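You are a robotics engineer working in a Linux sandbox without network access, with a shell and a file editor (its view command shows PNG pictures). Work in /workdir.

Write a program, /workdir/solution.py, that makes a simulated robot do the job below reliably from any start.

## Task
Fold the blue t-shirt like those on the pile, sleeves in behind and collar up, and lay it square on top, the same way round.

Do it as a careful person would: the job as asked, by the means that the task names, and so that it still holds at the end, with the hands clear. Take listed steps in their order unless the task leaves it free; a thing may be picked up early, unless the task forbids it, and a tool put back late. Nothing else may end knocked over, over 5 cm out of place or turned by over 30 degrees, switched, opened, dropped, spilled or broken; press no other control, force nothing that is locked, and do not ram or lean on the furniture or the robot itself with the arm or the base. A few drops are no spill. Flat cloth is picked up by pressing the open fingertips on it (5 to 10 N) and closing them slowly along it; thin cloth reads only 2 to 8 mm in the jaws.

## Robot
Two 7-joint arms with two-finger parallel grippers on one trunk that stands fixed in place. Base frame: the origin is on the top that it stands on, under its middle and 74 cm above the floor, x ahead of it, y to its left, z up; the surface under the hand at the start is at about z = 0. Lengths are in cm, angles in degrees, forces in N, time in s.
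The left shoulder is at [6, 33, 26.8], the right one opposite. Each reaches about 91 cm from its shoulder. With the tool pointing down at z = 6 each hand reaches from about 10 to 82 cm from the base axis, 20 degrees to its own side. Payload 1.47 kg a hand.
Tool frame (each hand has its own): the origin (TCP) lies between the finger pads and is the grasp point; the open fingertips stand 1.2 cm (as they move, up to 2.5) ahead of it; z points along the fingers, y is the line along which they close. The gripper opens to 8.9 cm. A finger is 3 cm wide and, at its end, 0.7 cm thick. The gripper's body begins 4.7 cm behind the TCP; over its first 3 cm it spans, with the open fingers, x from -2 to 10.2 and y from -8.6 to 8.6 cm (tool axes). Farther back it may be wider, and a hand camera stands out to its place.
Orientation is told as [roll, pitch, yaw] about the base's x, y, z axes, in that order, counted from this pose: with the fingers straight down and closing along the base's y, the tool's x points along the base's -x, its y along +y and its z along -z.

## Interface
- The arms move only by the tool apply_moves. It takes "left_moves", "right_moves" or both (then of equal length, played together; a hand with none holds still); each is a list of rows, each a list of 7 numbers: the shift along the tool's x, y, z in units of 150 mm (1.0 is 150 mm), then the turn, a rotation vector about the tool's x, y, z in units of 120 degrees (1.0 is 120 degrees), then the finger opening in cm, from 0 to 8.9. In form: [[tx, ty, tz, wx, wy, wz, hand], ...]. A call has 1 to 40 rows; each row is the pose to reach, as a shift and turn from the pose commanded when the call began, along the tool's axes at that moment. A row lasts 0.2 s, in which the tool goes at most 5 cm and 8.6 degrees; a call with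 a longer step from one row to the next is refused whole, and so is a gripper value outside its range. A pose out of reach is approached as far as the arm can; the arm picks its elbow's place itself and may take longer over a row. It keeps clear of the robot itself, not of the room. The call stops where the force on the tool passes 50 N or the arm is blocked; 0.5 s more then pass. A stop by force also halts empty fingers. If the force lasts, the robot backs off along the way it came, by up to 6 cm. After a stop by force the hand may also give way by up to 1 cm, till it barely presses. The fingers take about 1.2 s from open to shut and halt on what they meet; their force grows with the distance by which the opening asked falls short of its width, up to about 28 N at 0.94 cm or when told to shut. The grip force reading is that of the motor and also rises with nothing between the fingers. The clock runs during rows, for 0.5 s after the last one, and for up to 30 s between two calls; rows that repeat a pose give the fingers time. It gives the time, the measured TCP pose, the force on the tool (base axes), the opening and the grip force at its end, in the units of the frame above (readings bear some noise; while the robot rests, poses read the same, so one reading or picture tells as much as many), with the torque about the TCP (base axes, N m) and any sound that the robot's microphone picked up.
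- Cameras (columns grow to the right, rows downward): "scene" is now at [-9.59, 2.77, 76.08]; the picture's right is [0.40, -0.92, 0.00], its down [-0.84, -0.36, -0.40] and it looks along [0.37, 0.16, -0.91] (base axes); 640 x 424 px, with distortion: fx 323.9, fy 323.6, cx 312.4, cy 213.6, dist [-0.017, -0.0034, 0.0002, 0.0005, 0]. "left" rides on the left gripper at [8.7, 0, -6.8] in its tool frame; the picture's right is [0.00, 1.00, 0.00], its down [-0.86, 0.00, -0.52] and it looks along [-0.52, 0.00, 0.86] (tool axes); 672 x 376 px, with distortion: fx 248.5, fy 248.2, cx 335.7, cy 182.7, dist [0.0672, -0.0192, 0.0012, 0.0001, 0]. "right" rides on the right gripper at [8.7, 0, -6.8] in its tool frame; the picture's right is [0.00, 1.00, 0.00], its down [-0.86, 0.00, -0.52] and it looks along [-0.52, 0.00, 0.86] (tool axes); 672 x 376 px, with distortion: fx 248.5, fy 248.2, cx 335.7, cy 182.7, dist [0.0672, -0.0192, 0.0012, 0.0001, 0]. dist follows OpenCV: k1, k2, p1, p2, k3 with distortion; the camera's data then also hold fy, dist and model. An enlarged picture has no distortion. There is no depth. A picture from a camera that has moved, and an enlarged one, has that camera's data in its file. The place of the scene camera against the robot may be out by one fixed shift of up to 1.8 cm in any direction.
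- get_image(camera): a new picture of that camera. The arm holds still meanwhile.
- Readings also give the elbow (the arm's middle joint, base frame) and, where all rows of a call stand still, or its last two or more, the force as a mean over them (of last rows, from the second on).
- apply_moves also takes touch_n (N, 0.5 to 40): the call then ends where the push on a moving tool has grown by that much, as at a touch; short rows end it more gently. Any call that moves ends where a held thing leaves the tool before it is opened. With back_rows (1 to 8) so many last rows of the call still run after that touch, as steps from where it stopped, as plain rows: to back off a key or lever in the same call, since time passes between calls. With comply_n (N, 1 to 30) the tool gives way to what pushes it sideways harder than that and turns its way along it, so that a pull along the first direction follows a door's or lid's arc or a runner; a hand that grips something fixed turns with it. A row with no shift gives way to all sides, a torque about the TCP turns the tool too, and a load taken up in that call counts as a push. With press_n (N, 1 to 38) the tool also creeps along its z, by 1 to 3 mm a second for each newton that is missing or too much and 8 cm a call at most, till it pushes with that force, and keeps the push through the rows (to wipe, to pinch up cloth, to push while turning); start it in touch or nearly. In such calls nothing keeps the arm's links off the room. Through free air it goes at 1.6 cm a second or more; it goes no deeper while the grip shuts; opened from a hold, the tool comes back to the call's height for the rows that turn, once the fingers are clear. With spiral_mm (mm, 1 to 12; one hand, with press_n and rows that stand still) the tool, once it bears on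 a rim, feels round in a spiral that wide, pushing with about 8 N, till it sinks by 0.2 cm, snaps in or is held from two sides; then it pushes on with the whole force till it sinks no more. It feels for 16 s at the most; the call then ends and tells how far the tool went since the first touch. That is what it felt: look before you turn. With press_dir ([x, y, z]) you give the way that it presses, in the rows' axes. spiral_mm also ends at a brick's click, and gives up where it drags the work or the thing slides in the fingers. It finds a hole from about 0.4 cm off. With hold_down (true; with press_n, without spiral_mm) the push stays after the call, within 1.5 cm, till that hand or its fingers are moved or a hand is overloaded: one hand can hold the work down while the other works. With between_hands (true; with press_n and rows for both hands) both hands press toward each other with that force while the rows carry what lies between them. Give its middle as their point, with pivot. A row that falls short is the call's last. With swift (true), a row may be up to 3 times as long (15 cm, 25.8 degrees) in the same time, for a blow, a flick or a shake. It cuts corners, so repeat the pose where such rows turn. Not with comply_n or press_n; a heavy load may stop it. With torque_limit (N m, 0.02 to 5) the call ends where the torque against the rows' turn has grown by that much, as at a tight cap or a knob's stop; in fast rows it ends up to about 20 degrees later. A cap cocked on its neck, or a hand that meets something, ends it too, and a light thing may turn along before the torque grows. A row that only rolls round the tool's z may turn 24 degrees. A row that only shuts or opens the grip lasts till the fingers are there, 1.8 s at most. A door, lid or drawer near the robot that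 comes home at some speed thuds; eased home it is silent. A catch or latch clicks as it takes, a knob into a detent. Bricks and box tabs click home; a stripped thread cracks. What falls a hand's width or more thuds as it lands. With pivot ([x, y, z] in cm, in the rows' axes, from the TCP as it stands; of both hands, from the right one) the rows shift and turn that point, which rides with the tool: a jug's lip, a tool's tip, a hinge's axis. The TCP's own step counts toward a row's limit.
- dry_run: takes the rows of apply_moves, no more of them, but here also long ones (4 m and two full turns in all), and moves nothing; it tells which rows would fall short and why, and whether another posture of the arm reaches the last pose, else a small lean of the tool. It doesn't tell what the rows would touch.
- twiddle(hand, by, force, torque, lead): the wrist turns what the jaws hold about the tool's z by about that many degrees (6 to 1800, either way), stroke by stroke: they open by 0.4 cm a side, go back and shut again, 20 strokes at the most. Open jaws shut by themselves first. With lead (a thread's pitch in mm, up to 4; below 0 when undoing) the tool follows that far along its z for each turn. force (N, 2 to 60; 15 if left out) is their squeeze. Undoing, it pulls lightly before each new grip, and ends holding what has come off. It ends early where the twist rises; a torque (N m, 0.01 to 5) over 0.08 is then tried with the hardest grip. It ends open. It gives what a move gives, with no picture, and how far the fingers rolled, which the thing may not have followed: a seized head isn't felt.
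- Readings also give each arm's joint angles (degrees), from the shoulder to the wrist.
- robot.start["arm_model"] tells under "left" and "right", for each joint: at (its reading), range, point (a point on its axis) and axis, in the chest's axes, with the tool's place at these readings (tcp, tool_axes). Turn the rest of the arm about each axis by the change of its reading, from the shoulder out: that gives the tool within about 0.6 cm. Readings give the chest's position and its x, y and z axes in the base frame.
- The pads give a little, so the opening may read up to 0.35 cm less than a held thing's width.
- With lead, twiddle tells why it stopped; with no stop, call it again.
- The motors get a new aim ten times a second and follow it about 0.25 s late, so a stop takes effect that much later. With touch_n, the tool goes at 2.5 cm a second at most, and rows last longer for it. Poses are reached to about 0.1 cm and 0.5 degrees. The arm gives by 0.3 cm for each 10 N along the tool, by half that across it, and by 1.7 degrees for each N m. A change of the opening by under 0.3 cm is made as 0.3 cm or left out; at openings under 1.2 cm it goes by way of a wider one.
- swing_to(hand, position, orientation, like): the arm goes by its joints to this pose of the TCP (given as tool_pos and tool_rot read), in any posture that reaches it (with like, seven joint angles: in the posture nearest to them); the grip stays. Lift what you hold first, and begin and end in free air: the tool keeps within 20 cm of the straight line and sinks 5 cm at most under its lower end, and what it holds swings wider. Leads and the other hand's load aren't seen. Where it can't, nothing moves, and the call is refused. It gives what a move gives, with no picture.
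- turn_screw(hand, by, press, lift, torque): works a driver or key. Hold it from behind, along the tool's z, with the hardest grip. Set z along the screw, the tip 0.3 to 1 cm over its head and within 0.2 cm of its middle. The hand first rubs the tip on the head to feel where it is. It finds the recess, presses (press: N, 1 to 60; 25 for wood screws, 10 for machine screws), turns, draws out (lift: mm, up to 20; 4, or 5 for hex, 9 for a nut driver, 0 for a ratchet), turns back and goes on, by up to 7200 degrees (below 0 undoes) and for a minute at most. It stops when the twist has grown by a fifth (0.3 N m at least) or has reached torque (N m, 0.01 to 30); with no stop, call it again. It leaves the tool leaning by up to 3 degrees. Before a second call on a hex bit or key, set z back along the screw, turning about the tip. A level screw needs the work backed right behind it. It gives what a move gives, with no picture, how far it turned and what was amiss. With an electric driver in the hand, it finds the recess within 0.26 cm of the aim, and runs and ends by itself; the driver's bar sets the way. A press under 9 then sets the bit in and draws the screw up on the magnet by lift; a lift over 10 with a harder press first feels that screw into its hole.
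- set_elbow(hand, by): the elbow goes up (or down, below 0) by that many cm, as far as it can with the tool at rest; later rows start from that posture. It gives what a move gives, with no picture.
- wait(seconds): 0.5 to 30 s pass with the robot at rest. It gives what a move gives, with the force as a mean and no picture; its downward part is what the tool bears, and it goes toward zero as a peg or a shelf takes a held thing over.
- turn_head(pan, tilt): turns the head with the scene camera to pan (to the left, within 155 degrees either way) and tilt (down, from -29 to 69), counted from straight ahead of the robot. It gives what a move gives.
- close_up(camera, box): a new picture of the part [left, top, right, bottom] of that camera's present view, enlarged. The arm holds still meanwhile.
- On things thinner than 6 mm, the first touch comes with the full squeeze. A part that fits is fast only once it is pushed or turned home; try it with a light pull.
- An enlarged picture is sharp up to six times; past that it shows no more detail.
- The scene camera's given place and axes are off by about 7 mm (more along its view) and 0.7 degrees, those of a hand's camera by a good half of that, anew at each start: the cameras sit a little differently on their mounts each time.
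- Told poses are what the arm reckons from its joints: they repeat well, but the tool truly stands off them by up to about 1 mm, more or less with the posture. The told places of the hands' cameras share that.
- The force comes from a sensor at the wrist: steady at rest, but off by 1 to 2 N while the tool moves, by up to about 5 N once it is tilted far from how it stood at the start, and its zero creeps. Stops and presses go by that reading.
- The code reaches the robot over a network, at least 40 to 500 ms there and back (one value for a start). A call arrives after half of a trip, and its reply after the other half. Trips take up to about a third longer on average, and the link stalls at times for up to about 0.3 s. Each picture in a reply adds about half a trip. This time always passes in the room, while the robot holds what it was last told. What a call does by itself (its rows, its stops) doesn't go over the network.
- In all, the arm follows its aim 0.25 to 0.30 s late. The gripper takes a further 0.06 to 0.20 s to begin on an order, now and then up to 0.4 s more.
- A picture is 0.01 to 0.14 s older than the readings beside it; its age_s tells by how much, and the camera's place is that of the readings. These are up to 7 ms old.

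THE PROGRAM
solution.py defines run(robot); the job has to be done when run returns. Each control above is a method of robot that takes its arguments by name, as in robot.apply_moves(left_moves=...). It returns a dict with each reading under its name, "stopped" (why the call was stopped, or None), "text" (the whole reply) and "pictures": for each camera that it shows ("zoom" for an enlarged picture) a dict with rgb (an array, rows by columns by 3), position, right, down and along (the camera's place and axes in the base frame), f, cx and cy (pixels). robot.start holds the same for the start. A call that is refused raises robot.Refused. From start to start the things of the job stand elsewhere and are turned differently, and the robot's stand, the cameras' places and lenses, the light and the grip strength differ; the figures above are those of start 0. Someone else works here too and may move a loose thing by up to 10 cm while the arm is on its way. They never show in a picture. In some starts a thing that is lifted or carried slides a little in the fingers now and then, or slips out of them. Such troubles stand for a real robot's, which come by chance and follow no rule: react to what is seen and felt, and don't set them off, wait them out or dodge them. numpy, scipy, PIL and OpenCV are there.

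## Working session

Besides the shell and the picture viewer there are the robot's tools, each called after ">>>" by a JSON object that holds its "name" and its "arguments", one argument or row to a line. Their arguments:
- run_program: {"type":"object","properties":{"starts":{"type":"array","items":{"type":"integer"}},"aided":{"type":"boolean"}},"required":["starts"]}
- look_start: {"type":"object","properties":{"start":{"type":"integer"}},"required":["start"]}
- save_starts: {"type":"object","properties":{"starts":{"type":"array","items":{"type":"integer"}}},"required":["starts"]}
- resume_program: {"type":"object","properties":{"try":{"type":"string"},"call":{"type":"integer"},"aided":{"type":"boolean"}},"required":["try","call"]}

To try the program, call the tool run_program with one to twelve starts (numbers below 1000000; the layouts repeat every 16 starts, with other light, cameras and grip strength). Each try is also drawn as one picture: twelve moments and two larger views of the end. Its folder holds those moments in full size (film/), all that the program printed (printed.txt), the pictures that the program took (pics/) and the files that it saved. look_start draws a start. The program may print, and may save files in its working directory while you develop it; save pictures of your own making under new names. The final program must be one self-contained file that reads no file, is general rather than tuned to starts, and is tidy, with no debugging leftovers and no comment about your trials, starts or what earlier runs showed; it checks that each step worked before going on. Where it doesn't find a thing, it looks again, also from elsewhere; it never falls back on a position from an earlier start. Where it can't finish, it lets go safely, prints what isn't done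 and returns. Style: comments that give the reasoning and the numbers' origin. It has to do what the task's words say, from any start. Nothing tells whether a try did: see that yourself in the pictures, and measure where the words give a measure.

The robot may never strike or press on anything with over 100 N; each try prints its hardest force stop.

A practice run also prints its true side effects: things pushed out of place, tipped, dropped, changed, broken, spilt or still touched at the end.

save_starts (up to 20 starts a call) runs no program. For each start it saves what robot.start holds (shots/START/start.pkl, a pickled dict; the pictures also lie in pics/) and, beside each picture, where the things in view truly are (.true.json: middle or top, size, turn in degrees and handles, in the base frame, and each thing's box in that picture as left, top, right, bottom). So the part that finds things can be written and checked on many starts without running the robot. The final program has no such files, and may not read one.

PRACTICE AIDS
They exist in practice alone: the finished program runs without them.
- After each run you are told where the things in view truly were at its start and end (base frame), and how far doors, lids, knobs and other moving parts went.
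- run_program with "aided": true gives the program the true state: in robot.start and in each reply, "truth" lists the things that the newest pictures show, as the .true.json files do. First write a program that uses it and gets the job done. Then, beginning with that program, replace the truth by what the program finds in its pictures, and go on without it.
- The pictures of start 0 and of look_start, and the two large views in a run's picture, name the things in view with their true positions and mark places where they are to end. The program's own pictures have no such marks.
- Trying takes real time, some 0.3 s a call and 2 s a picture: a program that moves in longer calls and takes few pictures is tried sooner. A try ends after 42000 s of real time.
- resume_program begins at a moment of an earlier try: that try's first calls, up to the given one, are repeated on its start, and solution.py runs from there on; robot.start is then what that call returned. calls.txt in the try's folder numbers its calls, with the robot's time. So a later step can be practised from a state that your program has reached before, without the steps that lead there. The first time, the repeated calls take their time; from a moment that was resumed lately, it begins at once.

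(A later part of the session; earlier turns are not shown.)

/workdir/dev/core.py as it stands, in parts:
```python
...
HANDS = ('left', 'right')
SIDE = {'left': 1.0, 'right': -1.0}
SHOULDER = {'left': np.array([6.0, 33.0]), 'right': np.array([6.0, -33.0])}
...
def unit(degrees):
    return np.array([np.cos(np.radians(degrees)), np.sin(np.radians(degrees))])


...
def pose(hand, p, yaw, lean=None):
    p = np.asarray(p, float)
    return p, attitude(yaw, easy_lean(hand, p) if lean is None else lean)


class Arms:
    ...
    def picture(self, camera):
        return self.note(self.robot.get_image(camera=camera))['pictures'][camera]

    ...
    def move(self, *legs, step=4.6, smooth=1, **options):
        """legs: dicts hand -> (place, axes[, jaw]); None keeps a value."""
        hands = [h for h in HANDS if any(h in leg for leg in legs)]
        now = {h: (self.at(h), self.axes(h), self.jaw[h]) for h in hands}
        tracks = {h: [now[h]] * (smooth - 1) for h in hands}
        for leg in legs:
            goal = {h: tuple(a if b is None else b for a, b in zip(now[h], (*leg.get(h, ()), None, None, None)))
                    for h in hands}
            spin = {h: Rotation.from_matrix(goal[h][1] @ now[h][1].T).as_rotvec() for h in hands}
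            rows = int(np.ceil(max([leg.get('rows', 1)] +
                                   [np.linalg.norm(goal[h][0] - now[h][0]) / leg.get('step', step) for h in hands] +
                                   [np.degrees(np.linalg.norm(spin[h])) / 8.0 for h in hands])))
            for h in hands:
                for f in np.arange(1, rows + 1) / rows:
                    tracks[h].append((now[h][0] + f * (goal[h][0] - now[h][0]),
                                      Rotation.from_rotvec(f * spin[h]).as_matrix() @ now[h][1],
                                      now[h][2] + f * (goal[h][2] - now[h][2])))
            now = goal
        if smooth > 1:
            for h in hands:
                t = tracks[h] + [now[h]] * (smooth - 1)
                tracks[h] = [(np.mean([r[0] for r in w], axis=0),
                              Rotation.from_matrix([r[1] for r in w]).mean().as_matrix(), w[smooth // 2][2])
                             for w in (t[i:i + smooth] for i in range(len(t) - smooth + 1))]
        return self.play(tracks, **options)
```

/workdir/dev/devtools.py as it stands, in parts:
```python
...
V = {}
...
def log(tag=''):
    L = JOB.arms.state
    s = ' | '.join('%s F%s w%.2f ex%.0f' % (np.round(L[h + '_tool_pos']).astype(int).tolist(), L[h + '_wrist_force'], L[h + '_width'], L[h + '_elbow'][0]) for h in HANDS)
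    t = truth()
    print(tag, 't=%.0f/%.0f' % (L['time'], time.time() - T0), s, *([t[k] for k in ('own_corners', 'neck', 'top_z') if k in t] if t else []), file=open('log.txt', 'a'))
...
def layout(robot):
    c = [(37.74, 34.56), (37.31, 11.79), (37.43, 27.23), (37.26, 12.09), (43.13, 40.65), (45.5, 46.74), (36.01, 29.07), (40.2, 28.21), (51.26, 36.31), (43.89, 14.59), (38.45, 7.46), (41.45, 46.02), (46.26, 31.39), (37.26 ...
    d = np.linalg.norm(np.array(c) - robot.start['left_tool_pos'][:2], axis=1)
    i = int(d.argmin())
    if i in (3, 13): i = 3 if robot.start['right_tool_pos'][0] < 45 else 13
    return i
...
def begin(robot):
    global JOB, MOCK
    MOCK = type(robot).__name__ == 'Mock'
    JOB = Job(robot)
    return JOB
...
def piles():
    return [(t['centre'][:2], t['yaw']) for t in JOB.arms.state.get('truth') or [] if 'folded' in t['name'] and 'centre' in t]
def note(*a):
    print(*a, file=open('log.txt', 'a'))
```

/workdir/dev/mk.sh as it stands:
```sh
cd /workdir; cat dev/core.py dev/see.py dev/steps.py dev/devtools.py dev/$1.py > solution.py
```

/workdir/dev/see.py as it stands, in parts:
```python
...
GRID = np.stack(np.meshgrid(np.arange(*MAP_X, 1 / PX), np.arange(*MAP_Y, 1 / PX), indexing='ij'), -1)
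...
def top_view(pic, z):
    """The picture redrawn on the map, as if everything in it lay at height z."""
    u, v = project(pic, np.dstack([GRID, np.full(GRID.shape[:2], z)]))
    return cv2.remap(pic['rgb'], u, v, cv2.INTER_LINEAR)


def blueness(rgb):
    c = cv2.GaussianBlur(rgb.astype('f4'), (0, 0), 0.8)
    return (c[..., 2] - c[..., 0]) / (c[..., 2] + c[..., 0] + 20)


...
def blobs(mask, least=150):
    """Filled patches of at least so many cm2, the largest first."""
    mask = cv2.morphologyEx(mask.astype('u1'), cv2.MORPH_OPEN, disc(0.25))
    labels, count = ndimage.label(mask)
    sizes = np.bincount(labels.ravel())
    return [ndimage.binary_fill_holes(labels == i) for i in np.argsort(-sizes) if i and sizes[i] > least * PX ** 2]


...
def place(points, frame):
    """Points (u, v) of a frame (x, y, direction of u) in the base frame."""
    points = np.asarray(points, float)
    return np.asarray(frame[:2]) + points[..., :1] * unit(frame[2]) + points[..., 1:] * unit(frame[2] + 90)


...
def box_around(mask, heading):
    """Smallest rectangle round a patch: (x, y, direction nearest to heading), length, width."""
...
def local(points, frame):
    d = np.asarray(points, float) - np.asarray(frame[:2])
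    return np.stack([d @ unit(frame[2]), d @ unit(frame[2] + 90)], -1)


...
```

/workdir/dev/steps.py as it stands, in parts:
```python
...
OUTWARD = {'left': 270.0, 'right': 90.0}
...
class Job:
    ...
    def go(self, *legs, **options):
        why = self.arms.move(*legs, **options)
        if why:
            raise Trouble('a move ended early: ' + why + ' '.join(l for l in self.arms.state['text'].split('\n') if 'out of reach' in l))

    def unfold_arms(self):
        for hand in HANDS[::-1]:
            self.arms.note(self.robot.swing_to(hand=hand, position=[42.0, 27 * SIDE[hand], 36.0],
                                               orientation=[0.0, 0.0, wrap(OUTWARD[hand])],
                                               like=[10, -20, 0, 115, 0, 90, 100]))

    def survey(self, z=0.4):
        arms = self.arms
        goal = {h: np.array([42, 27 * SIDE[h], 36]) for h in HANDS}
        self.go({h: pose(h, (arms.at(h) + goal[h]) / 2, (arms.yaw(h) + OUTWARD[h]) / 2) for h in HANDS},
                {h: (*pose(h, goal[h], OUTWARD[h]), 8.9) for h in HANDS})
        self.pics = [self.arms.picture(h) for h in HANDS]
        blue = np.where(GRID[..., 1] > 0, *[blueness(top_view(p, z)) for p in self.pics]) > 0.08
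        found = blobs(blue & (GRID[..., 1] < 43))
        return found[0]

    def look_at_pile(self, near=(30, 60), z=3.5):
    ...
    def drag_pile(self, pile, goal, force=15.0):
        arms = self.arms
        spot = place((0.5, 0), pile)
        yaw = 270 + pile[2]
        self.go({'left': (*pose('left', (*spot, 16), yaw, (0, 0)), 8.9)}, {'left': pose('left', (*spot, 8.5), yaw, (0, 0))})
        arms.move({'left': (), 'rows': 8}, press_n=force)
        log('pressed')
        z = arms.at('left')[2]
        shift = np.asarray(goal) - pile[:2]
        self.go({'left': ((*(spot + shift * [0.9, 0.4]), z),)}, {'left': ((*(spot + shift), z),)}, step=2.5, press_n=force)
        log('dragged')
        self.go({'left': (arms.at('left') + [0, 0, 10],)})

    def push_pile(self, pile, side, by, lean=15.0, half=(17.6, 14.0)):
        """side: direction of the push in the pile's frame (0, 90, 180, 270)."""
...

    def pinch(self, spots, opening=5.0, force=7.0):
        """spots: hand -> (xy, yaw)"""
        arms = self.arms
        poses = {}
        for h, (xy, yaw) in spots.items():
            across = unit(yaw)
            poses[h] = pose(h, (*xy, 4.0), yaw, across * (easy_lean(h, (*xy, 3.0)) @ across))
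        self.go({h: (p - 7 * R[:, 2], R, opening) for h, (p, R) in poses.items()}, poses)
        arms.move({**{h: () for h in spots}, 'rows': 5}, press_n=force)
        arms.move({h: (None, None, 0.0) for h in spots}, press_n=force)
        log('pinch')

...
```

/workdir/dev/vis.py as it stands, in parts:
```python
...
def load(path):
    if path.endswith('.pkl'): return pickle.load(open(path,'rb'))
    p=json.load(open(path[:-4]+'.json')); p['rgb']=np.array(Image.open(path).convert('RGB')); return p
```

```bash
cd /workdir && cat dev/see.py dev/devtools.py; echo ------; cat dev/x3.py; echo -----; cat dev/x4.py; echo -----; cat dev/x5.py; echo ------; cat dev/kin.py
```

```text
# ---------------------------------------------------------------- seeing

PX = 4.0                                # map pixels per cm
MAP_X, MAP_Y = (-12.0, 72.0), (-62.0, 110.0)
GRID = np.stack(np.meshgrid(np.arange(*MAP_X, 1 / PX), np.arange(*MAP_Y, 1 / PX), indexing='ij'), -1)


def project(pic, points):
    d = points - np.asarray(pic['position'])
    depth = d @ np.asarray(pic['along'])
    x, y = (d @ np.asarray(pic[k]) / np.maximum(depth, 1e-3) for k in ('right', 'down'))
    r2 = x * x + y * y
    k1, k2, p1, p2, k3 = pic.get('dist', np.zeros(5))
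    gain = 1 + r2 * (k1 + r2 * (k2 + r2 * k3))
    u = pic['f'] * (x * gain + 2 * p1 * x * y + p2 * (r2 + 2 * x * x)) + pic['cx']
    v = pic.get('fy', pic['f']) * (y * gain + p1 * (r2 + 2 * y * y) + 2 * p2 * x * y) + pic['cy']
    ahead = (depth > 1) & (r2 < 2.8)
    return np.where(ahead, u, -9).astype('f4'), np.where(ahead, v, -9).astype('f4')


def top_view(pic, z):
    """The picture redrawn on the map, as if everything in it lay at height z."""
    u, v = project(pic, np.dstack([GRID, np.full(GRID.shape[:2], z)]))
    return cv2.remap(pic['rgb'], u, v, cv2.INTER_LINEAR)


def blueness(rgb):
    c = cv2.GaussianBlur(rgb.astype('f4'), (0, 0), 0.8)
    return (c[..., 2] - c[..., 0]) / (c[..., 2] + c[..., 0] + 20)


def disc(cm):
    n = 2 * int(round(cm * PX)) + 1
    return cv2.getStructuringElement(cv2.MORPH_ELLIPSE, (n, n))


def blobs(mask, least=150):
    """Filled patches of at least so many cm2, the largest first."""
    mask = cv2.morphologyEx(mask.astype('u1'), cv2.MORPH_OPEN, disc(0.25))
    labels, count = ndimage.label(mask)
    sizes = np.bincount(labels.ravel())
    return [ndimage.binary_fill_holes(labels == i) for i in np.argsort(-sizes) if i and sizes[i] > least * PX ** 2]


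def inside_by(mask):
    """Function: how far points lie inside the mask's rim (cm; below 0 outside)."""
    field = (ndimage.distance_transform_edt(mask) - ndimage.distance_transform_edt(~mask))
    field = (field - 0.5 * np.sign(field)) / PX

    def sample(points):
        cells = (np.moveaxis(np.asarray(points, float), -1, 0).T - [MAP_X[0], MAP_Y[0]]).T * PX
        return ndimage.map_coordinates(field, cells.reshape(2, -1), order=1, mode='nearest').reshape(cells.shape[1:])
    return sample


def place(points, frame):
    """Points (u, v) of a frame (x, y, direction of u) in the base frame."""
    points = np.asarray(points, float)
    return np.asarray(frame[:2]) + points[..., :1] * unit(frame[2]) + points[..., 1:] * unit(frame[2] + 90)


def polyline(corners, spacing=1.0):
    corners = np.asarray(corners, float)
    run = np.r_[0, np.cumsum(np.linalg.norm(np.diff(corners, axis=0), axis=1))]
    s = np.linspace(0, run[-1], int(run[-1] / spacing) + 1)
    return np.stack([np.interp(s, run, corners[:, i]) for i in (0, 1)], -1)


def fit_outline(mask, outline, within, headings):
    """Lays a known stretch of outline on the mask's rim: (frame, mean miss in cm).
    `within` is a point that has to lie on the cloth."""
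    depth = inside_by(mask)
    rim = GRID[mask & ~ndimage.binary_erosion(mask)][::3]

    def miss(points, inner):
        return np.minimum(np.abs(depth(points)), 2.5).mean(-1) + 2.0 * (depth(inner) < 1)

    trials = []
    middle = outline[len(outline) // 2]
    for heading in headings:
        origins = rim - place(middle, (0, 0, heading))
        cost = miss(origins[:, None] + place(outline, (0, 0, heading)), origins + place(within, (0, 0, heading)))
        trials.append((cost.min(), (*origins[cost.argmin()], heading)))
    start = np.array(min(trials)[1])
    best = optimize.minimize(lambda f: miss(place(outline, f), place(within, f)), start, method='Nelder-Mead',
                             options={'initial_simplex': start + np.vstack([np.zeros(3), np.diag([0.7, 0.7, 2.0])]),
                                      'xatol': 0.03, 'fatol': 0.002})
    return best.x, float(best.fun)


def box_around(mask, heading):
    """Smallest rectangle round a patch: (x, y, direction nearest to heading), length, width."""
    points = GRID[mask & ~ndimage.binary_erosion(mask)]
    angle = cv2.minAreaRect(points.astype('f4'))[2]
    heading += wrap(angle - heading, 90)
    u, v = points @ unit(heading), points @ unit(heading + 90)
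    middle = (u.max() + u.min()) / 2 * unit(heading) + (v.max() + v.min()) / 2 * unit(heading + 90)
    return np.r_[middle, heading], np.ptp(u) + 1 / PX, np.ptp(v) + 1 / PX


def local(points, frame):
    d = np.asarray(points, float) - np.asarray(frame[:2])
    return np.stack([d @ unit(frame[2]), d @ unit(frame[2] + 90)], -1)


def edges_at(mask, frame, u):
    """Where the patch ends to the right and left (v) on the cross line at u."""
    p = local(GRID[mask], frame)
    v = p[np.abs(p[:, 0] - u) < 1.0, 1]
    return v.min(), v.max()


import time, pickle
V = {}
JOB = None
T0 = time.time()
def log(tag=''):
    L = JOB.arms.state
    s = ' | '.join('%s F%s w%.2f ex%.0f' % (np.round(L[h + '_tool_pos']).astype(int).tolist(), L[h + '_wrist_force'], L[h + '_width'], L[h + '_elbow'][0]) for h in HANDS)
    t = truth()
    print(tag, 't=%.0f/%.0f' % (L['time'], time.time() - T0), s, *([t[k] for k in ('own_corners', 'neck', 'top_z') if k in t] if t else []), file=open('log.txt', 'a'))
def truth():
    for t in JOB.arms.state.get('truth') or []:
        if t['name'] == 'blue t-shirt': return t
def layout(robot):
    c = [(37.74, 34.56), (37.31, 11.79), (37.43, 27.23), (37.26, 12.09), (43.13, 40.65), (45.5, 46.74), (36.01, 29.07), (40.2, 28.21), (51.26, 36.31), (43.89, 14.59), (38.45, 7.46), (41.45, 46.02), (46.26, 31.39), (37.26, 12.04), (41.03, 34.14), (49.52, 42.06)]
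    d = np.linalg.norm(np.array(c) - robot.start['left_tool_pos'][:2], axis=1)
    i = int(d.argmin())
    if i in (3, 13): i = 3 if robot.start['right_tool_pos'][0] < 45 else 13
    return i
def shot(box=(150, 130, 490, 355)):
    JOB.arms.note(JOB.robot.close_up(camera='scene', box=list(box)))
def begin(robot):
    global JOB, MOCK
    MOCK = type(robot).__name__ == 'Mock'
    JOB = Job(robot)
    return JOB
def rect_mask(frame, l, w):
    p = local(GRID, frame); return (np.abs(p[..., 0]) < l / 2) & (np.abs(p[..., 1]) < w / 2)
def piles():
    return [(t['centre'][:2], t['yaw']) for t in JOB.arms.state.get('truth') or [] if 'folded' in t['name'] and 'centre' in t]
def note(*a):
    print(*a, file=open('log.txt', 'a'))
------
def rect_mask(frame, l, w):
    p = local(GRID, frame); return (np.abs(p[..., 0]) < l / 2) & (np.abs(p[..., 1]) < w / 2)

def hold(x, y, z, heading, half, leans=(None, None), dyaw=(0, 0), **k):
    """hands either side of (x, y); heading = direction of u"""
    o = np.r_[unit(heading + 90), 0] * half
    return {**{h: pose(h, np.array([x, y, z]) + o * SIDE[h], 270 + heading + d, l) for h, l, d in zip(HANDS, leans, dyaw)}, **k}

def run(robot):
    job = begin(robot); arms = job.arms
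    t = robot.start['time']; var = 1 if t > 100 else 2 if t < 88.5 else 3
    L = 36.6
    mask = job.survey(0.8)
    if MOCK: mask = rect_mask((38, 1, -90), 67, 27)
    f, l, w = box_around(mask, -90); log('strip %s %.1f %.1f' % (f.round(1), l, w))
    u = -l / 2 + (L if var != 2 else 6.0)
    lo, hi = edges_at(mask, f, u)
    spots = {'left': place((u, hi - 2.2), f), 'right': place((u, lo + 2.2), f)}
    half = (hi - lo) / 2 - 2.2 + 0.3
    c = (spots['left'] + spots['right']) / 2
    if var == 1:
        job.pinch({h: (spots[h], 270 + f[2]) for h in HANDS}, 4.0)
        job.go(hold(c[0], c[1] + 10, 18, -80, half, (None, (0, 25))), hold(37, c[1] + 16, 36, -55, half, (None, (0, 35))), hold(36, 8, 44, -20, half), hold(32, 0, 44, 0, half), smooth=SWING)
        log('hung'); arms.picture('scene')
        job.go(hold(20, 0, 42, 0, half), hold(20, 0, 38, 0, half), hold(42, 0, 15, 0, half), hold(53, 0, 3.6, 0, half, ((-35, 0),) * 2), smooth=4)
        heading = 0
    elif var == 3:
        job.pinch({h: (spots[h], 270 + f[2]) for h in HANDS}, 4.0)
        job.go(hold(c[0], c[1] + 10, 18, -90, half, (None, (0, 25))), hold(c[0], c[1] + 13, 38, -90, half, (None, (0, 40))), smooth=SWING)
        log('hung'); arms.picture('scene')
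        job.go(hold(40, -8, 18, -90, half), hold(41, -21, 3.6, -90, half), smooth=4)
        heading = -90
    else:
        P = {'left': pose('left', (*spots['left'], 4.0), 90), 'right': pose('right', (*spots['right'], 4.0), 270, (0, 35))}
        job.go({'left': pose('left', (52, 29, 20), 150), 'right': pose('right', (30, -5, 25), 180)})
        job.go({h: (p - 7 * R[:, 2], R, 4.0) for h, (p, R) in P.items()}, P)
        arms.move({'left': (), 'right': (), 'rows': 5}, press_n=7); arms.move({h: (None, None, 0.0) for h in HANDS}, press_n=7); log('pinch')
        D = dict(dyaw=(-90, 90))
        job.go(hold(c[0], c[1] - 14, 20, -90, half, (None, (0, 35)), **D), hold(38, 0, 42, -50, half, (None, (0, 25)), **D), hold(38, 0, 56, -20, half, **D), hold(36, 0, 66, 0, half, **D), smooth=SWING)
        log('hung'); arms.picture('scene')
        job.go(hold(29, 0, 65, 0, half, **D), hold(29, 0, 60, 0, half, **D), hold(52, 0, 36, 0, half, **D), hold(50, 0, 32, 0, half, **D), hold(23, 0, 4, 0, half, **D), smooth=4)
        heading = 0
    log('laid')
    job.go({h: (None, None, 3.0) for h in HANDS}, {h: (arms.at(h) - 8 * arms.axes(h)[:, 2],) for h in HANDS})
    mask = job.survey(1.0); shot((150, 150, 490, 375))
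    if MOCK: mask = rect_mask((36, 0, 0) if heading == 0 else (40, -4, -90), 36.5, 27)
    f, l, w = box_around(mask, heading); log('packet %s %.1f %.1f' % (f.round(1), l, w))
    try:
        pile, pl, pw = job.look_at_pile(); log('pile %s %.1f %.1f' % (pile.round(1), pl, pw))
    except Exception as e:
        log('no pile %r' % e); pile = np.array([33, 60, 0.])
    if var != 3: pile = np.array({1: (37.1, 55.6, -5), 2: (22.3, 58.4, 18)}[var])
    elif MOCK: pile = np.array([31.3, 64.1, 5])
    ug = 9.5
    u = -l / 2 + ug
    lo, hi = edges_at(mask, f, u)
    spots = {'left': place((u, hi - 2.2), f), 'right': place((u, lo + 2.2), f)}
    half = (hi - lo) / 2 - 2.2 + 0.3
    c = (spots['left'] + spots['right']) / 2
    job.go({'left': pose('left', (44, 24, 30), 270), 'right': pose('right', (36, -20, 25), 180)})
    job.pinch({h: (spots[h], 270 + f[2]) for h in HANDS}, {1: 5.0, 2: 6.5, 3: 5.0}[var], 9.0)
    d = unit(f[2])
    job.go(hold(*(c + 8 * d), 14, f[2], half), hold(*(c + 14 * d), 30, f[2] * 0.7, half), hold(43, 0, 38, -5, half), smooth=SWING)
    log('lifted'); arms.picture('scene')
    hang = l - ug + 0.5
    def over(u, z):
        p = place((u, 0), pile)
        right = p - unit(pile[2] + 90) * half
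        out = right - SHOULDER['right']; r = np.linalg.norm(out); out /= r
        p = p - out * max(0, r - 86.5)
        right = p - unit(pile[2] + 90) * half
        if right[0] < 22: p = p + unit(pile[2]) * (22 - right[0]) / unit(pile[2])[0]
        lean = np.interp(z, [7, 27, 40], [46, 54, 66]) - 1.5 * max(0, 86.5 - r)
        return hold(*p, z, pile[2], half, (unit(pile[2] + 90) * (8 if z < 20 else 18), out * lean))
    job.go(hold(48, 32, 40, -10, half), over(l / 2, 4 + hang + 5), over(l / 2, 4 + hang + 1), smooth=SWING)
    log('over'); arms.picture('scene')
    job.go(over(l / 2 - 3, 4 + hang - 3.5), over(0, 4 + hang - l / 2 + 1), over(-l / 2 + ug, 7.6), smooth=3)
    log('laid')
    job.go({'right': (None, None, 3.0)}, {'right': (arms.at('right') - 10 * arms.axes('right')[:, 2],)}, {'right': pose('right', (42, -5, 30), 230)})
    job.go({'left': (np.r_[place((-l / 2 + ug, half), pile), 7.6],)}, step=2.0)
    job.go({'left': (None, None, 3.0)}, {'left': (arms.at('left') - 10 * arms.axes('left')[:, 2],)})
    try: job.look_at_pile()
    except Exception: pass
    log('end'); arms.note(robot.turn_head(pan=50, tilt=48)); arms.picture('scene')
-----
def run(robot):
    job = begin(robot)
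    ALONG = {'yaws2': {'left': 180, 'right': 180}, 'less2': 1.5}
    V.update({0: {},
              1: {'turn': 'air', 'yaw5': 270},
              2: {**ALONG, 'dz4': -1, 'z5': 10},
              3: {**ALONG, 'half2': 19.5, 'u2': 7.3, 'back2': 2, 'turn': 'air'},
              4: {'half2': 22, 'L': 38.2, 'z5': 16, 'open3': 6.0},
              5: {**ALONG, 'open2': 4, 'less2': 1, 'back2': 2, 'dz4': 3, 'yaw5': 270, 'open3': 4.0},
              7: {'half2': 20, 'open2': 3.5, 'u2': 7.2, 'turn': 'air', 'dz4': -1, 'open3': 4.0, 'in5': 1.5, 'open5': 6},
              8: {'half2': 23, 'u2': 8.5, 'open4': 5.5, 'smooth4': 1, 'z5': 10, 'in5': 4}}.get(layout(robot), {}))
    job.arms.note(robot.turn_head(pan=0, tilt=52))
    job.unfold_arms()
    pile, pl, pw = job.look_at_pile() if not MOCK else (np.array([[19, 57.6, -8], [36.6, 67.6, -10], [22.3, 58.4, 18]][layout(robot) % 3]), 0, 0)
    log('pile %s %.1f %.1f' % (pile.round(1), pl, pw))
    job.shake_out(job.survey(1.2))
    mask = job.survey()
    collar, miss = fit_outline(mask, polyline(TOP_EDGE), (8, 0), range(-30, 31, 5))
    log('collar %s %.2f' % (collar.round(1), miss))
    if MOCK: collar = np.array([28, 0, 0])
    guess = job.spread_hem(collar)
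    mask = job.survey(); shot((150, 150, 490, 375))
    collar, miss = fit_outline(mask, polyline(TOP_EDGE), (8, 0), range(-30, 31, 5))
    log('collar %s %.2f' % (collar.round(1), miss))
    if MOCK or miss > 0.3 or np.linalg.norm(collar[:2] - guess[:2]) > 4.5: collar = guess
    job.fold_sides(collar, mask)
    mask = job.survey(0.8); shot((150, 150, 490, 375))
    job.fold_half(mask if not MOCK else rect_mask((38, -3, -90), 68, 27.5))
    mask = job.survey(1.0); shot((150, 150, 490, 375))
    job.slide(mask if not MOCK else rect_mask((35, 0, 0), 37, 28), pile)
    try: job.look_at_pile()
    except Exception: pass
    log('end')
-----
def run(robot):
    job = begin(robot); n = layout(robot)
    V['mockpile'] = [[19, 57.6, -8], [27, 75, -17], [22.3, 58.4, 18], [36.6, 67.6, -10]][n % 4]
    job.unfold_arms()
    home, l, w = job.look_at_pile(); note('home', home.round(1), round(l, 1), round(w, 1), piles())
    goal = np.array([34, 57.0])
    if home[0] > 28: goal[0] = home[0] - 7
    job.drag_pile(home, goal, [12, 18, 25][n % 3])
    if MOCK: V['mockpile'] = [*goal, home[2]]
    p, l, w = job.look_at_pile(goal); note('goal', goal.round(1), 'got', p.round(1), round(l, 1), round(w, 1), piles())
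    d = local(home[:2], p)
    for side, by in ((90 if d[1] > 0 else None, abs(d[1])), (180 if d[0] < 0 else 0, abs(d[0]))):
        if side is None or by < 1.5: continue
        job.push_pile(p, side, by, 15 if side in (90, 180) else 0)
        p = np.r_[p[:2] + unit(p[2] + side) * by, p[2]]
        if MOCK: V['mockpile'] = p
        q, l, w = job.look_at_pile(p[:2]); note('push', side, 'want', p.round(1), 'got', q.round(1), round(l, 1), round(w, 1), piles()); p = q
------
import numpy as np, pickle
from scipy.spatial.transform import Rotation as Rot
AM = pickle.load(open('/workdir/shots/0/start.pkl','rb'))['arm_model']
CH = np.array([0,0,26.8])
def fk(h,q):
    m=AM[h]; R=np.eye(3); t=np.zeros(3); P=[]; A=[]
    for i in range(7):
        p=np.array(m['point'][i]); a=np.array(m['axis'][i]); a=a/np.linalg.norm(a)
        P.append(R@p+t+CH); A.append(R@a)
        Ri=Rot.from_rotvec(a*np.radians(q[i]-m['at'][i])).as_matrix()
        t=R@(p-Ri@p)+t; R=R@Ri
    return R@np.array(m['tcp'])+t+CH, R@np.array(m['tool_axes']).T, np.array(P), np.array(A)
def ik(h,q,p,R,it=30,bias=0.03):
    q=np.array(q,float); lim=np.array(AM[h]['range'])
    for k in range(it):
        pc,Rc,P,A=fk(h,q)
        e=np.r_[p-pc,30*Rot.from_matrix(R@Rc.T).as_rotvec()]
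        if np.linalg.norm(e)<0.02 and k>0: break
        J=np.vstack([np.cross(A,pc-P).T,30*A.T])
        Ji=J.T@np.linalg.inv(J@J.T+1.0*np.eye(6))
        n=np.zeros(7); n[2]=-np.radians(q[2])*bias*(k<3)
        d=Ji@e+(np.eye(7)-Ji@J)@n
        d*=min(1,0.2/max(1e-9,np.abs(d).max()))
        q=np.clip(q+np.degrees(d),lim[:,0]+.5,lim[:,1]-.5)
    pc,Rc,P,A=fk(h,q)
    return q,np.linalg.norm(p-pc),np.degrees(np.linalg.norm(Rot.from_matrix(R@Rc.T).as_rotvec())),P
R0=np.diag([-1.,1.,-1.])
class Mock:
    """kinematics-only stand-in that reports reach, joint and wall margins"""
    class Refused(Exception): pass
    mock=1
    def __init__(s,start=3,truth=None,verbose=True):
        s.start=pickle.load(open(f'/workdir/shots/{start}/start.pkl','rb'))
        s.q={h:np.array(s.start[h+'_joint angles']) for h in('left','right')}
        s.w={'left':8.9,'right':8.9}; s.t=0; s.truth=truth; s.start['truth']=truth; s.n=0; s.verbose=verbose; s.worst=[]
    def rep(s):
        r={'stopped':None,'text':'','time':s.t,'pictures':s.start['pictures'],'truth':s.truth}
        for h in s.q:
            p,R,P,A=fk(h,s.q[h]); r[h+'_tool_pos']=p.round(2).tolist(); r[h+'_tool_rot']=Rot.from_matrix(R@R0.T).as_euler('xyz',degrees=True).round(2).tolist()
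            r[h+'_wrist_force']=[0,0,0]; r[h+'_width']=max(s.w[h],0.3); r[h+'_grip_force']=0; r[h+'_joint angles']=s.q[h].round(1).tolist(); r[h+'_elbow']=P[3].round(1).tolist()
        return r
    def apply_moves(s,left_moves=None,right_moves=None,**kw):
        s.n+=1; mv={h:m for h,m in(('left',left_moves),('right',right_moves)) if m}
        base={h:fk(h,s.q[h])[:2] for h in mv}; n=len(next(iter(mv.values()))); s.t+=0.2*n+.5
        st={h:dict(err=0,ang=0,ex=99,ey=-99,j4=0,j4m=999,j6=-99,j7=0,j5=0) for h in mv}; gap=999; prev={h:np.zeros(6) for h in mv}
        k=3 if kw.get('swift') else 1
        for i in range(n):
            for h in mv:
                r=np.array(mv[h][i]); p0,R=base[h]
                assert np.linalg.norm(r[:3]-prev[h][:3])*15<=5.0*k, 'step'
                assert np.degrees((Rot.from_rotvec(np.radians(r[3:6]*120))*Rot.from_rotvec(np.radians(prev[h][3:6]*120)).inv()).magnitude())<=(24 if np.abs(r[3:5]-prev[h][3:5]).max()<1e-3 else 8.6*k), 'turn'
                prev[h]=r[:6]
                s.q[h],e,a,P=ik(h,s.q[h],p0+R@r[:3]*15,R@Rot.from_rotvec(np.radians(r[3:6]*120)).as_matrix()); s.w[h]=r[6]
                d=st[h]; q=s.q[h]
                d['err']=max(d['err'],e); d['ang']=max(d['ang'],a); d['ex']=min(d['ex'],P[3][0]); d['ey']=max(d['ey'],P[3][1],P[4][1]); d['j4']=max(d['j4'],q[3]); d['j4m']=min(d['j4m'],q[3]); d['j6']=max(d['j6'],q[5]); d['j7']=max(d['j7'],abs(q[6])); d['j5']=max(d['j5'],abs(q[4]))
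            pts=[]
            for h in s.q:
                p,R,P,A=fk(h,s.q[h]); ch=[P[0]-[0,0,22],P[0],P[3],P[4],P[6],p-6*R[:,2]]
                pts.append(np.vstack([np.linspace(a,b,6) for a,b in zip(ch,ch[1:])]))
            gap=min(gap,np.linalg.norm(pts[0][:,None]-pts[1][None],axis=2).min())
        for h,d in st.items():
            bad=[k for k,c in(('REACH',d['err']>.3 or d['ang']>1),('WALL',d['ex']<-7),('J4',d['j4']>174),('J6',d['j6']>170),('J7',d['j7']>168),('J5',d['j5']>165),('GAP',gap<15)) if c]
            if bad: s.worst.append((s.n,h,bad))
            if bad or s.verbose: print('   mock call',s.n,h,' '.join(f'{k}={v:.0f}' for k,v in d.items()),'gap=%.0f'%gap,fk(h,s.q[h])[0].round(0),*bad)
        return s.rep()
    def swing_to(s,hand,position,orientation,like=None):
        s.n+=1; R=Rot.from_euler('xyz',orientation,degrees=True).as_matrix()@R0
        s.q[hand],e,a,P=ik(hand,like if like is not None else s.q[hand],np.array(position,float),R,100); s.t+=4
        return s.rep()
    def turn_head(s,**k): s.n+=1; s.t+=1; return s.rep()
    def get_image(s,**k): s.n+=1; s.t+=.7; return s.rep()
    def wait(s,**k): s.n+=1; return s.rep()
    def close_up(s,**k): s.n+=1; r=s.rep(); r['pictures']={'zoom':s.start['pictures']['scene']}; return r
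if __name__=='__main__':
    import sys, json
    st=int(sys.argv[1]); ns={}
    exec(open('/workdir/solution.py').read(),ns)
    ns['log']=lambda *a,**k:None
    m=Mock(st,json.load(open(f'/workdir/shots/{st}/pics/000_scene.true.json'))['things'],verbose=len(sys.argv)>2)
    import os
    if os.environ.get('T'): m.start['time']=float(os.environ['T'])
    if os.environ.get('HOME0'):
        for h,sg in(('left',1),('right',-1)): m.swing_to(h,[42,27*sg,36],[0,0,-90*sg],[10,-20,0,115,0,90,100])
        m.start.update({k:v for k,v in m.rep().items() if k!='time'})
    ns['run'](m); print('sim time',m.t)
```

View /workdir/start0/pics/000_scene.png

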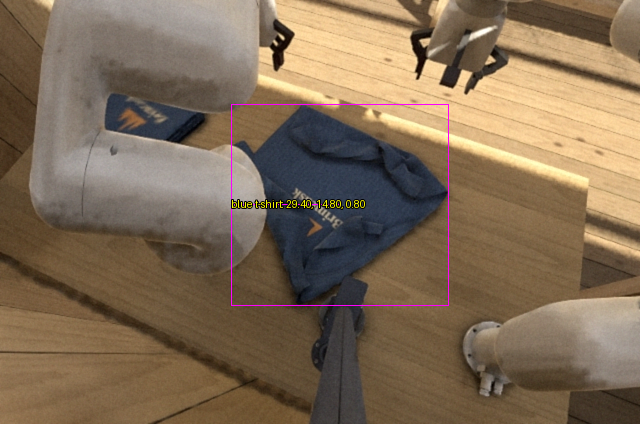

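```bash
cd /workdir && python3 - <<'E'
import re
s=open('dev/core.py').read()
s=s.replace("""            spin = {h: Rotation""","""            goal = {h: (np.asarray(p, float), R, jaw) for h, (p, R, jaw) in goal.items()}
            spin = {h: Rotation""")
open('dev/core.py','w').write(s)
s=open('dev/steps.py').read()
s=s.replace("spot = place((0.5, 0), pile)","spot = place((np.clip(32 - pile[0], 0.5, 12), 0), pile)")
open('dev/steps.py','w').write(s)
E
sh dev/mk.sh x5; for s in 0 1 2 3 4 8; do echo "== $s"; python3 dev/kin.py $s; done
```

```text
== 0
sim time 31.700000000000003
== 1
   mock call 11 left err=0 ang=0 ex=-14 ey=47 j4=178 j4m=111 j6=85 j7=89 j5=57 gap=65 [29. 39.  3.] WALL J4
   mock call 12 left err=0 ang=0 ex=2 ey=51 j4=175 j4m=158 j6=20 j7=107 j5=62 gap=66 [34. 57.  3.] J4
   mock call 14 left err=0 ang=103 ex=-6 ey=62 j4=156 j4m=80 j6=141 j7=174 j5=90 gap=66 [42. 70. 44.] REACH J7
sim time 48.2
== 2
sim time 43.400000000000006
== 3
   mock call 11 left err=1 ang=1 ex=-16 ey=47 j4=180 j4m=114 j6=85 j7=84 j5=51 gap=63 [27. 39.  3.] REACH WALL J4
   mock call 12 left err=0 ang=0 ex=-1 ey=49 j4=179 j4m=166 j6=22 j7=87 j5=64 gap=66 [29. 53.  3.] J4
   mock call 13 left err=0 ang=0 ex=-12 ey=47 j4=172 j4m=168 j6=53 j7=107 j5=64 gap=66 [28. 49. 16.] WALL
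   mock call 14 left err=0 ang=97 ex=-12 ey=63 j4=165 j4m=93 j6=159 j7=174 j5=90 gap=66 [36. 67. 44.] REACH WALL J7
   mock call 16 left err=0 ang=0 ex=-19 ey=69 j4=138 j4m=96 j6=148 j7=166 j5=102 gap=66 [10. 72.  3.] WALL
   mock call 17 left err=0 ang=0 ex=-18 ey=68 j4=138 j4m=137 j6=114 j7=41 j5=102 gap=66 [18. 71.  3.] WALL
   mock call 18 left err=0 ang=0 ex=-17 ey=69 j4=138 j4m=131 j6=125 j7=35 j5=102 gap=66 [14. 72. 16.] WALL
   mock call 19 left err=0 ang=0 ex=-15 ey=68 j4=130 j4m=88 j6=125 j7=87 j5=82 gap=66 [41. 67. 44.] WALL
sim time 47.4
== 4
sim time 31.700000000000003
== 8
sim time 31.700000000000003
```

```bash
cd /workdir && python3 - <<'E'
import json
for s in range(16):
    t=json.load(open(f'shots/{s}/pics/000_scene.true.json'))['things']
    print(s,[(x['name'][:14],[round(v) for v in x.get('centre',[])],x.get('yaw')) for x in t])
print(json.dumps(t[0])[:1200])
E
cat > dev/x5.py <<'E'
def run(robot):
    job = begin(robot); n = layout(robot)
    V['mockpile'] = [[19, 57.6, -8], [27, 75, -17], [22.3, 58.4, 18], [36.6, 67.6, -10]][n % 4]
    job.unfold_arms()
    home, l, w = job.look_at_pile(); note('home', home.round(1), round(l, 1), round(w, 1), piles())
    goal = np.array([35, 52.0])
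    job.drag_pile(home, goal, [12, 18, 25][n % 3])
    if MOCK: V['mockpile'] = [*goal, home[2]]
    p, l, w = job.look_at_pile(goal); note('goal', goal.round(1), 'got', p.round(1), round(l, 1), round(w, 1), piles())
    d = local(home[:2], p)
    for side, by in ((90 if d[1] > 0 else None, abs(d[1])), (180 if d[0] < 0 else 0, abs(d[0]))):
        if side is None or side == 0 or by < 1.5: continue
        job.push_pile(p, side, by, 15)
        p = np.r_[p[:2] + unit(p[2] + side) * by, p[2]]
        if MOCK: V['mockpile'] = p
        q, l, w = job.look_at_pile(p[:2]); note('push', side, 'want', p.round(1), 'got', q.round(1), round(l, 1), round(w, 1), piles()); p = q
E
sh dev/mk.sh x5; for s in 0 1 2 3 ; do echo "== $s"; python3 dev/kin.py $s v; done
```

```text
0 [('blue t-shirt', [29, 15, 1], None)]
1 [('blue t-shirt', [28, -6, 1], None)]
2 [('blue t-shirt', [32, 4, 1], None), ('folded blue t-', [23, 59, 3], 85.0)]
3 [('blue t-shirt', [30, -4, 1], None)]
4 [('blue t-shirt', [34, 12, 1], None), ('folded blue t-', [31, 64, 3], 95.0), ('folded blue t-', [30, 63, 1], 93.0)]
5 [('blue t-shirt', [33, 12, 1], None), ('folded blue t-', [32, 62, 3], 85.0), ('folded blue t-', [30, 63, 1], 82.0)]
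6 [('blue t-shirt', [35, 9, 1], None)]
7 [('blue t-shirt', [32, 0, 1], None), ('folded blue t-', [30, 59, 3], 74.0), ('folded blue t-', [28, 58, 1], 72.0)]
8 [('blue t-shirt', [32, -3, 1], None), ('folded blue t-', [22, 58, 3], 108.0)]
9 [('blue t-shirt', [28, -4, 1], None)]
10 [('blue t-shirt', [28, -5, 1], None)]
11 [('blue t-shirt', [34, 19, 1], None)]
12 [('blue t-shirt', [33, 8, 1], None), ('folded blue t-', [33, 61, 3], 100.0), ('folded blue t-', [31, 60, 1], 97.0)]
13 [('blue t-shirt', [29, -2, 1], None)]
14 [('blue t-shirt', [32, 17, 1], None)]
15 [('blue t-shirt', [35, 11, 1], None), ('folded blue t-', [37, 68, 3], 80.0), ('folded blue t-', [35, 68, 1], 78.0)]
{"name": "blue t-shirt", "centre": [35.0, 10.7, 0.8], "corners": [[54.5, 32.4, 1.4], [21.0, 40.0, 0.3], [6.2, -0.1, 1.2], [51.6, -16.3, 1.0]], "top_z": 4.4, "own_corners": [[51.3, -9.7, 1.6], [49.4, 26.2, 1.6], [20.8, 37.3, 0.3], [26.0, -3.3, 0.9]], "lies_open": 0.55, "neck": [16.7, 6.1, 0.6], "box": [205, 138, 385, 272]}
== 0
   mock call 3 left err=0 ang=0 ex=-2 ey=48 j4=116 j4m=107 j6=91 j7=96 j5=25 gap=57 [36. 59. 44.]
   mock call 5 left err=0 ang=0 ex=-5 ey=52 j4=154 j4m=115 j6=83 j7=66 j5=24 gap=66 [31. 56.  8.]
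   mock call 6 left err=0 ang=0 ex=3 ey=52 j4=154 j4m=154 j6=36 j7=49 j5=13 gap=66 [31. 56.  8.]
   mock call 7 left err=0 ang=0 ex=6 ey=51 j4=151 j4m=133 j6=39 j7=56 j5=8 gap=66 [47. 50.  8.]
   mock call 8 left err=0 ang=0 ex=10 ey=47 j4=132 j4m=127 j6=55 j7=60 j5=2 gap=66 [47. 50. 18.]
   mock call 9 left err=0 ang=0 ex=-1 ey=47 j4=126 j4m=108 j6=91 j7=75 j5=21 gap=66 [39. 51. 44.]
   mock call 11 left err=0 ang=0 ex=-6 ey=43 j4=168 j4m=112 j6=88 j7=69 j5=44 gap=59 [32. 34.  3.]
   mock call 12 left err=0 ang=0 ex=6 ey=38 j4=168 j4m=167 j6=25 j7=65 j5=50 gap=64 [33. 40.  3.]
   mock call 13 left err=0 ang=0 ex=-7 ey=39 j4=168 j4m=162 j6=59 j7=76 j5=48 gap=61 [33. 36. 16.] WALL
   mock call 14 left err=1 ang=70 ex=-8 ey=61 j4=160 j4m=97 j6=178 j7=174 j5=90 gap=62 [39. 54. 44.] REACH WALL J6 J7
   mock call 16 left err=1 ang=1 ex=20 ey=58 j4=111 j4m=86 j6=161 j7=166 j5=137 gap=66 [57. 52.  3.] REACH
   mock call 17 left err=0 ang=0 ex=5 ey=60 j4=128 j4m=95 j6=131 j7=14 j5=113 gap=66 [38. 55.  3.]
   mock call 18 left err=0 ang=0 ex=7 ey=61 j4=125 j4m=114 j6=141 j7=21 j5=100 gap=66 [42. 54. 16.]
   mock call 19 left err=0 ang=0 ex=11 ey=62 j4=115 j4m=101 j6=150 j7=111 j5=85 gap=66 [36. 57. 44.]
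sim time 48.400000000000006
== 1
   mock call 3 left err=0 ang=0 ex=-2 ey=48 j4=116 j4m=107 j6=91 j7=96 j5=25 gap=57 [36. 59. 44.]
   mock call 5 left err=0 ang=0 ex=-2 ey=67 j4=125 j4m=113 j6=82 j7=62 j5=24 gap=66 [32. 74.  9.]
   mock call 6 left err=0 ang=0 ex=17 ey=66 j4=125 j4m=125 j6=43 j7=4 j5=17 gap=66 [32. 74.  9.]
   mock call 7 left err=0 ang=0 ex=9 ey=65 j4=146 j4m=126 j6=42 j7=47 j5=14 gap=66 [40. 51.  9.]
   mock call 8 left err=0 ang=0 ex=3 ey=48 j4=145 j4m=139 j6=55 j7=50 j5=5 gap=66 [40. 51. 18.]
   mock call 9 left err=0 ang=0 ex=-1 ey=47 j4=136 j4m=108 j6=90 j7=73 j5=19 gap=65 [39. 51. 44.]
   mock call 11 left err=0 ang=0 ex=-11 ey=43 j4=176 j4m=112 j6=87 j7=79 j5=48 gap=61 [30. 34.  3.] WALL J4
   mock call 12 left err=0 ang=0 ex=3 ey=50 j4=174 j4m=155 j6=23 j7=107 j5=57 gap=66 [36. 56.  3.] J4
   mock call 13 left err=0 ang=0 ex=-3 ey=49 j4=159 j4m=156 j6=42 j7=115 j5=45 gap=66 [35. 52. 16.]
   mock call 14 left err=0 ang=103 ex=-3 ey=62 j4=153 j4m=77 j6=138 j7=174 j5=91 gap=66 [45. 70. 44.] REACH J7
   mock call 16 left err=0 ang=0 ex=13 ey=67 j4=83 j4m=51 j6=130 j7=165 j5=133 gap=66 [62. 64.  3.]
   mock call 17 left err=0 ang=0 ex=12 ey=67 j4=99 j4m=68 j6=131 j7=24 j5=134 gap=66 [45. 69.  3.]
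   mock call 18 left err=0 ang=0 ex=14 ey=67 j4=96 j4m=86 j6=141 j7=20 j5=121 gap=66 [49. 68. 16.]
   mock call 19 left err=0 ang=0 ex=17 ey=67 j4=94 j4m=88 j6=160 j7=60 j5=140 gap=66 [36. 74. 44.]
sim time 49.2
== 2
   mock call 3 left err=0 ang=0 ex=-2 ey=48 j4=116 j4m=107 j6=91 j7=96 j5=25 gap=57 [36. 59. 44.]
   mock call 5 left err=0 ang=0 ex=-3 ey=57 j4=146 j4m=114 j6=83 j7=72 j5=24 gap=66 [32. 61.  8.]
   mock call 6 left err=0 ang=0 ex=8 ey=56 j4=146 j4m=146 j6=36 j7=62 j5=3 gap=66 [32. 61.  8.]
   mock call 7 left err=0 ang=0 ex=10 ey=56 j4=144 j4m=132 j6=39 j7=75 j5=6 gap=66 [44. 55.  8.]
   mock call 8 left err=0 ang=0 ex=9 ey=51 j4=132 j4m=127 j6=55 j7=79 j5=2 gap=66 [44. 55. 18.]
   mock call 9 left err=0 ang=0 ex=-1 ey=50 j4=126 j4m=108 j6=90 j7=81 j5=20 gap=66 [39. 51. 44.]
   mock call 11 left err=0 ang=0 ex=-4 ey=42 j4=149 j4m=112 j6=87 j7=68 j5=24 gap=58 [41. 34.  3.]
   mock call 12 left err=0 ang=0 ex=12 ey=42 j4=155 j4m=150 j6=32 j7=61 j5=33 gap=62 [37. 47.  3.]
   mock call 13 left err=0 ang=0 ex=1 ey=40 j4=155 j4m=148 j6=56 j7=65 j5=32 gap=65 [38. 43. 16.]
   mock call 14 left err=0 ang=0 ex=-3 ey=49 j4=147 j4m=107 j6=83 j7=60 j5=23 gap=63 [36. 61. 44.]
   mock call 16 left err=0 ang=0 ex=2 ey=66 j4=114 j4m=73 j6=82 j7=51 j5=13 gap=64 [53. 68.  3.]
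   mock call 17 left err=0 ang=0 ex=20 ey=65 j4=115 j4m=86 j6=65 j7=18 j5=5 gap=66 [40. 64.  3.]
   mock call 18 left err=0 ang=0 ex=18 ey=63 j4=110 j4m=99 j6=74 j7=19 j5=5 gap=66 [44. 66. 16.]
   mock call 19 left err=0 ang=0 ex=1 ey=62 j4=114 j4m=103 j6=84 j7=59 j5=14 gap=62 [36. 57. 44.]
sim time 44.0
== 3
   mock call 3 left err=0 ang=0 ex=-2 ey=48 j4=116 j4m=107 j6=91 j7=96 j5=25 gap=57 [36. 59. 44.]
   mock call 5 left err=0 ang=0 ex=-1 ey=62 j4=128 j4m=113 j6=82 j7=64 j5=24 gap=66 [37. 68.  8.]
   mock call 6 left err=0 ang=0 ex=16 ey=61 j4=129 j4m=128 j6=41 j7=24 j5=12 gap=66 [37. 68.  8.]
   mock call 7 left err=0 ang=0 ex=6 ey=59 j4=152 j4m=133 j6=39 j7=51 j5=8 gap=66 [35. 52.  8.]
   mock call 8 left err=0 ang=0 ex=-0 ey=49 j4=150 j4m=144 j6=56 j7=54 j5=8 gap=66 [35. 52. 18.]
   mock call 9 left err=0 ang=0 ex=-2 ey=47 j4=140 j4m=108 j6=89 j7=72 j5=18 gap=64 [39. 51. 44.]
   mock call 11 left err=0 ang=0 ex=-7 ey=42 j4=170 j4m=112 j6=87 j7=73 j5=43 gap=60 [32. 34.  3.] WALL
   mock call 12 left err=0 ang=0 ex=6 ey=47 j4=170 j4m=159 j6=24 j7=89 j5=52 gap=65 [35. 52.  3.]
   mock call 13 left err=0 ang=0 ex=-5 ey=46 j4=162 j4m=159 j6=48 j7=101 j5=50 gap=66 [34. 48. 16.]
   mock call 14 left err=0 ang=96 ex=-5 ey=62 j4=156 j4m=86 j6=147 j7=174 j5=90 gap=66 [42. 66. 44.] REACH J7
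sim time 35.7
```

```bash
cd /workdir && python3 - <<'E'
s=open('dev/steps.py').read()
a=s.index("    def survey(self"); b=s.index("    def pinch(self")
new='''    def travel(self, goals, jaw=None):
        """goals: hand -> (place, yaw[, lean]). The yaw goes the way round that the wrist allows."""
        arms = self.arms
        self.go({h: (*pose(h, (arms.at(h) + g[0]) / 2, (arms.yaw(h) + g[1]) / 2), jaw) for h, g in goals.items()},
                {h: pose(h, *g) for h, g in goals.items()})

    def survey(self, z=0.4):
        self.travel({h: ((42, 27 * SIDE[h], 36), OUTWARD[h]) for h in HANDS}, 8.9)
        self.pics = [self.arms.picture(h) for h in HANDS]
        blue = np.where(GRID[..., 1] > 0, *[blueness(top_view(p, z)) for p in self.pics]) > 0.08
        found = blobs(blue & (GRID[..., 1] < 43))
        return found[0]

    def look_at_pile(self, near=(30, 60), z=3.5):
        for _ in range(2):
            self.travel({'left': ((max(36, near[0] + 4), near[1] - 1, 44), 270, (0, 19))}, 8.9)
            self.pile_pic = self.arms.picture('left')
            if MOCK: return np.array(V['mockpile'], float), 35, 28
            masks = blobs((blueness(top_view(self.pile_pic, z)) > 0.08) & (GRID[..., 1] > min(24, near[1] - 22)))
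            mask = min(masks, key=lambda m: np.linalg.norm(GRID[m].mean(0) - near))
            frame, length, width = box_around(mask, 0)
            if abs(frame[1] - near[1]) < 7:
                break
            near = frame[:2]
        return frame, length, width

    def drag_pile(self, pile, goal, force=15.0):
        arms = self.arms
        grip = (np.clip(32 - pile[0], 0.5, 12), 0)
        spot, end = place(grip, pile), place(grip, goal)
        self.go({'left': (*pose('left', (*spot, 16), 270 + pile[2], (0, 0)), 8.9)}, {'left': pose('left', (*spot, 8.5), 270 + pile[2], (0, 0))})
        arms.move({'left': (), 'rows': 8}, press_n=force)
        log('pressed')
        z = arms.at('left')[2]
        self.go({'left': pose('left', (*(spot + (end - spot) * [0.9, 0.4]), z), 270 + (pile[2] + goal[2]) / 2, (0, 0))},
                {'left': pose('left', (*end, z), 270 + goal[2], (0, 0))}, step=2.5, press_n=force)
        log('dragged')
        self.go({'left': (arms.at('left') + [0, 0, 10],)})

    def push_pile(self, hand, pile, side, by, half=(17.6, 14.0)):
        """side: direction of the push in the pile's frame (90 or 180)."""
        d = unit(pile[2] + side)
        reach = half[0] if side == 180 else half[1]
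        yaw = (180 if side == 180 else 270) + pile[2]

        def at(ahead, z):
            p = pile[:2] + d * (ahead - reach)
            lean = 12.0 if hand == 'left' else np.interp(np.linalg.norm(p - SHOULDER[hand]), [68, 85], [15, 44])
            return (*p, z), yaw, d * lean
        self.travel({hand: at(-5.5, 14)}, 8.9)
        self.go({hand: pose(hand, *at(-5.5, 2.8))})
        self.go({hand: pose(hand, *at(by - 1.5, 2.8))}, step=2.5)
        log('pushed')
        self.go({hand: pose(hand, *at(by - 5, 2.8))}, {hand: pose(hand, *at(by - 7, 16))})

'''
s=s[:a]+new+s[b:]
open('dev/steps.py','w').write(s)
E
cat > dev/x5.py <<'E'
def run(robot):
    job = begin(robot); n = layout(robot)
    V['mockpile'] = [[19, 57.6, -8], [27, 75, -17], [22.3, 58.4, 18], [36.6, 67.6, -10]][n % 4]
    job.unfold_arms()
    home, l, w = job.look_at_pile(); note('home', home.round(1), round(l, 1), round(w, 1), piles())
    if n in (0, 11, 14, 6): return
    goal = np.array([35, 48.0, home[2] if n % 2 else 0])
    job.drag_pile(home, goal, [12, 18, 25][n % 3])
    if MOCK: V['mockpile'] = goal
    p, l, w = job.look_at_pile(goal[:2]); note('goal', goal.round(1), 'got', p.round(1), round(l, 1), round(w, 1), piles())
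    for i in range(3):
        d = local(home[:2], p)
        if d[1] > 1.5:
            hand, side, by = 'left', 90, d[1]
            can = [b for b in np.arange(0, d[1] + .1, .25) if np.linalg.norm(place((0, b - 15.5), p) - SHOULDER['right']) < 85]
            if can and can[-1] > 3: hand, by = 'right', can[-1]
        elif d[0] < -1.5: hand, side, by = 'left', 180, -d[0]
        else: break
        if hand == 'right': job.travel({'left': ((36, 72, 40), 270)})
        job.push_pile(hand, p, side, by)
        if hand == 'right': job.travel({'right': ((42, -5, 32), 230)})
        p = np.r_[p[:2] + unit(p[2] + side) * by, p[2]]
        if MOCK: V['mockpile'] = p
        q, l, w = job.look_at_pile(p[:2]); note('push', hand, side, 'want', p.round(1), 'got', q.round(1), round(l, 1), round(w, 1), piles()); p = q
E
sh dev/mk.sh x5; for s in 1 2 3 8 ; do echo "== $s"; python3 dev/kin.py $s; done
```

```text
== 1
sim time 59.20000000000001
== 2
sim time 48.2
== 3
sim time 56.599999999999994
== 8
sim time 48.2
```

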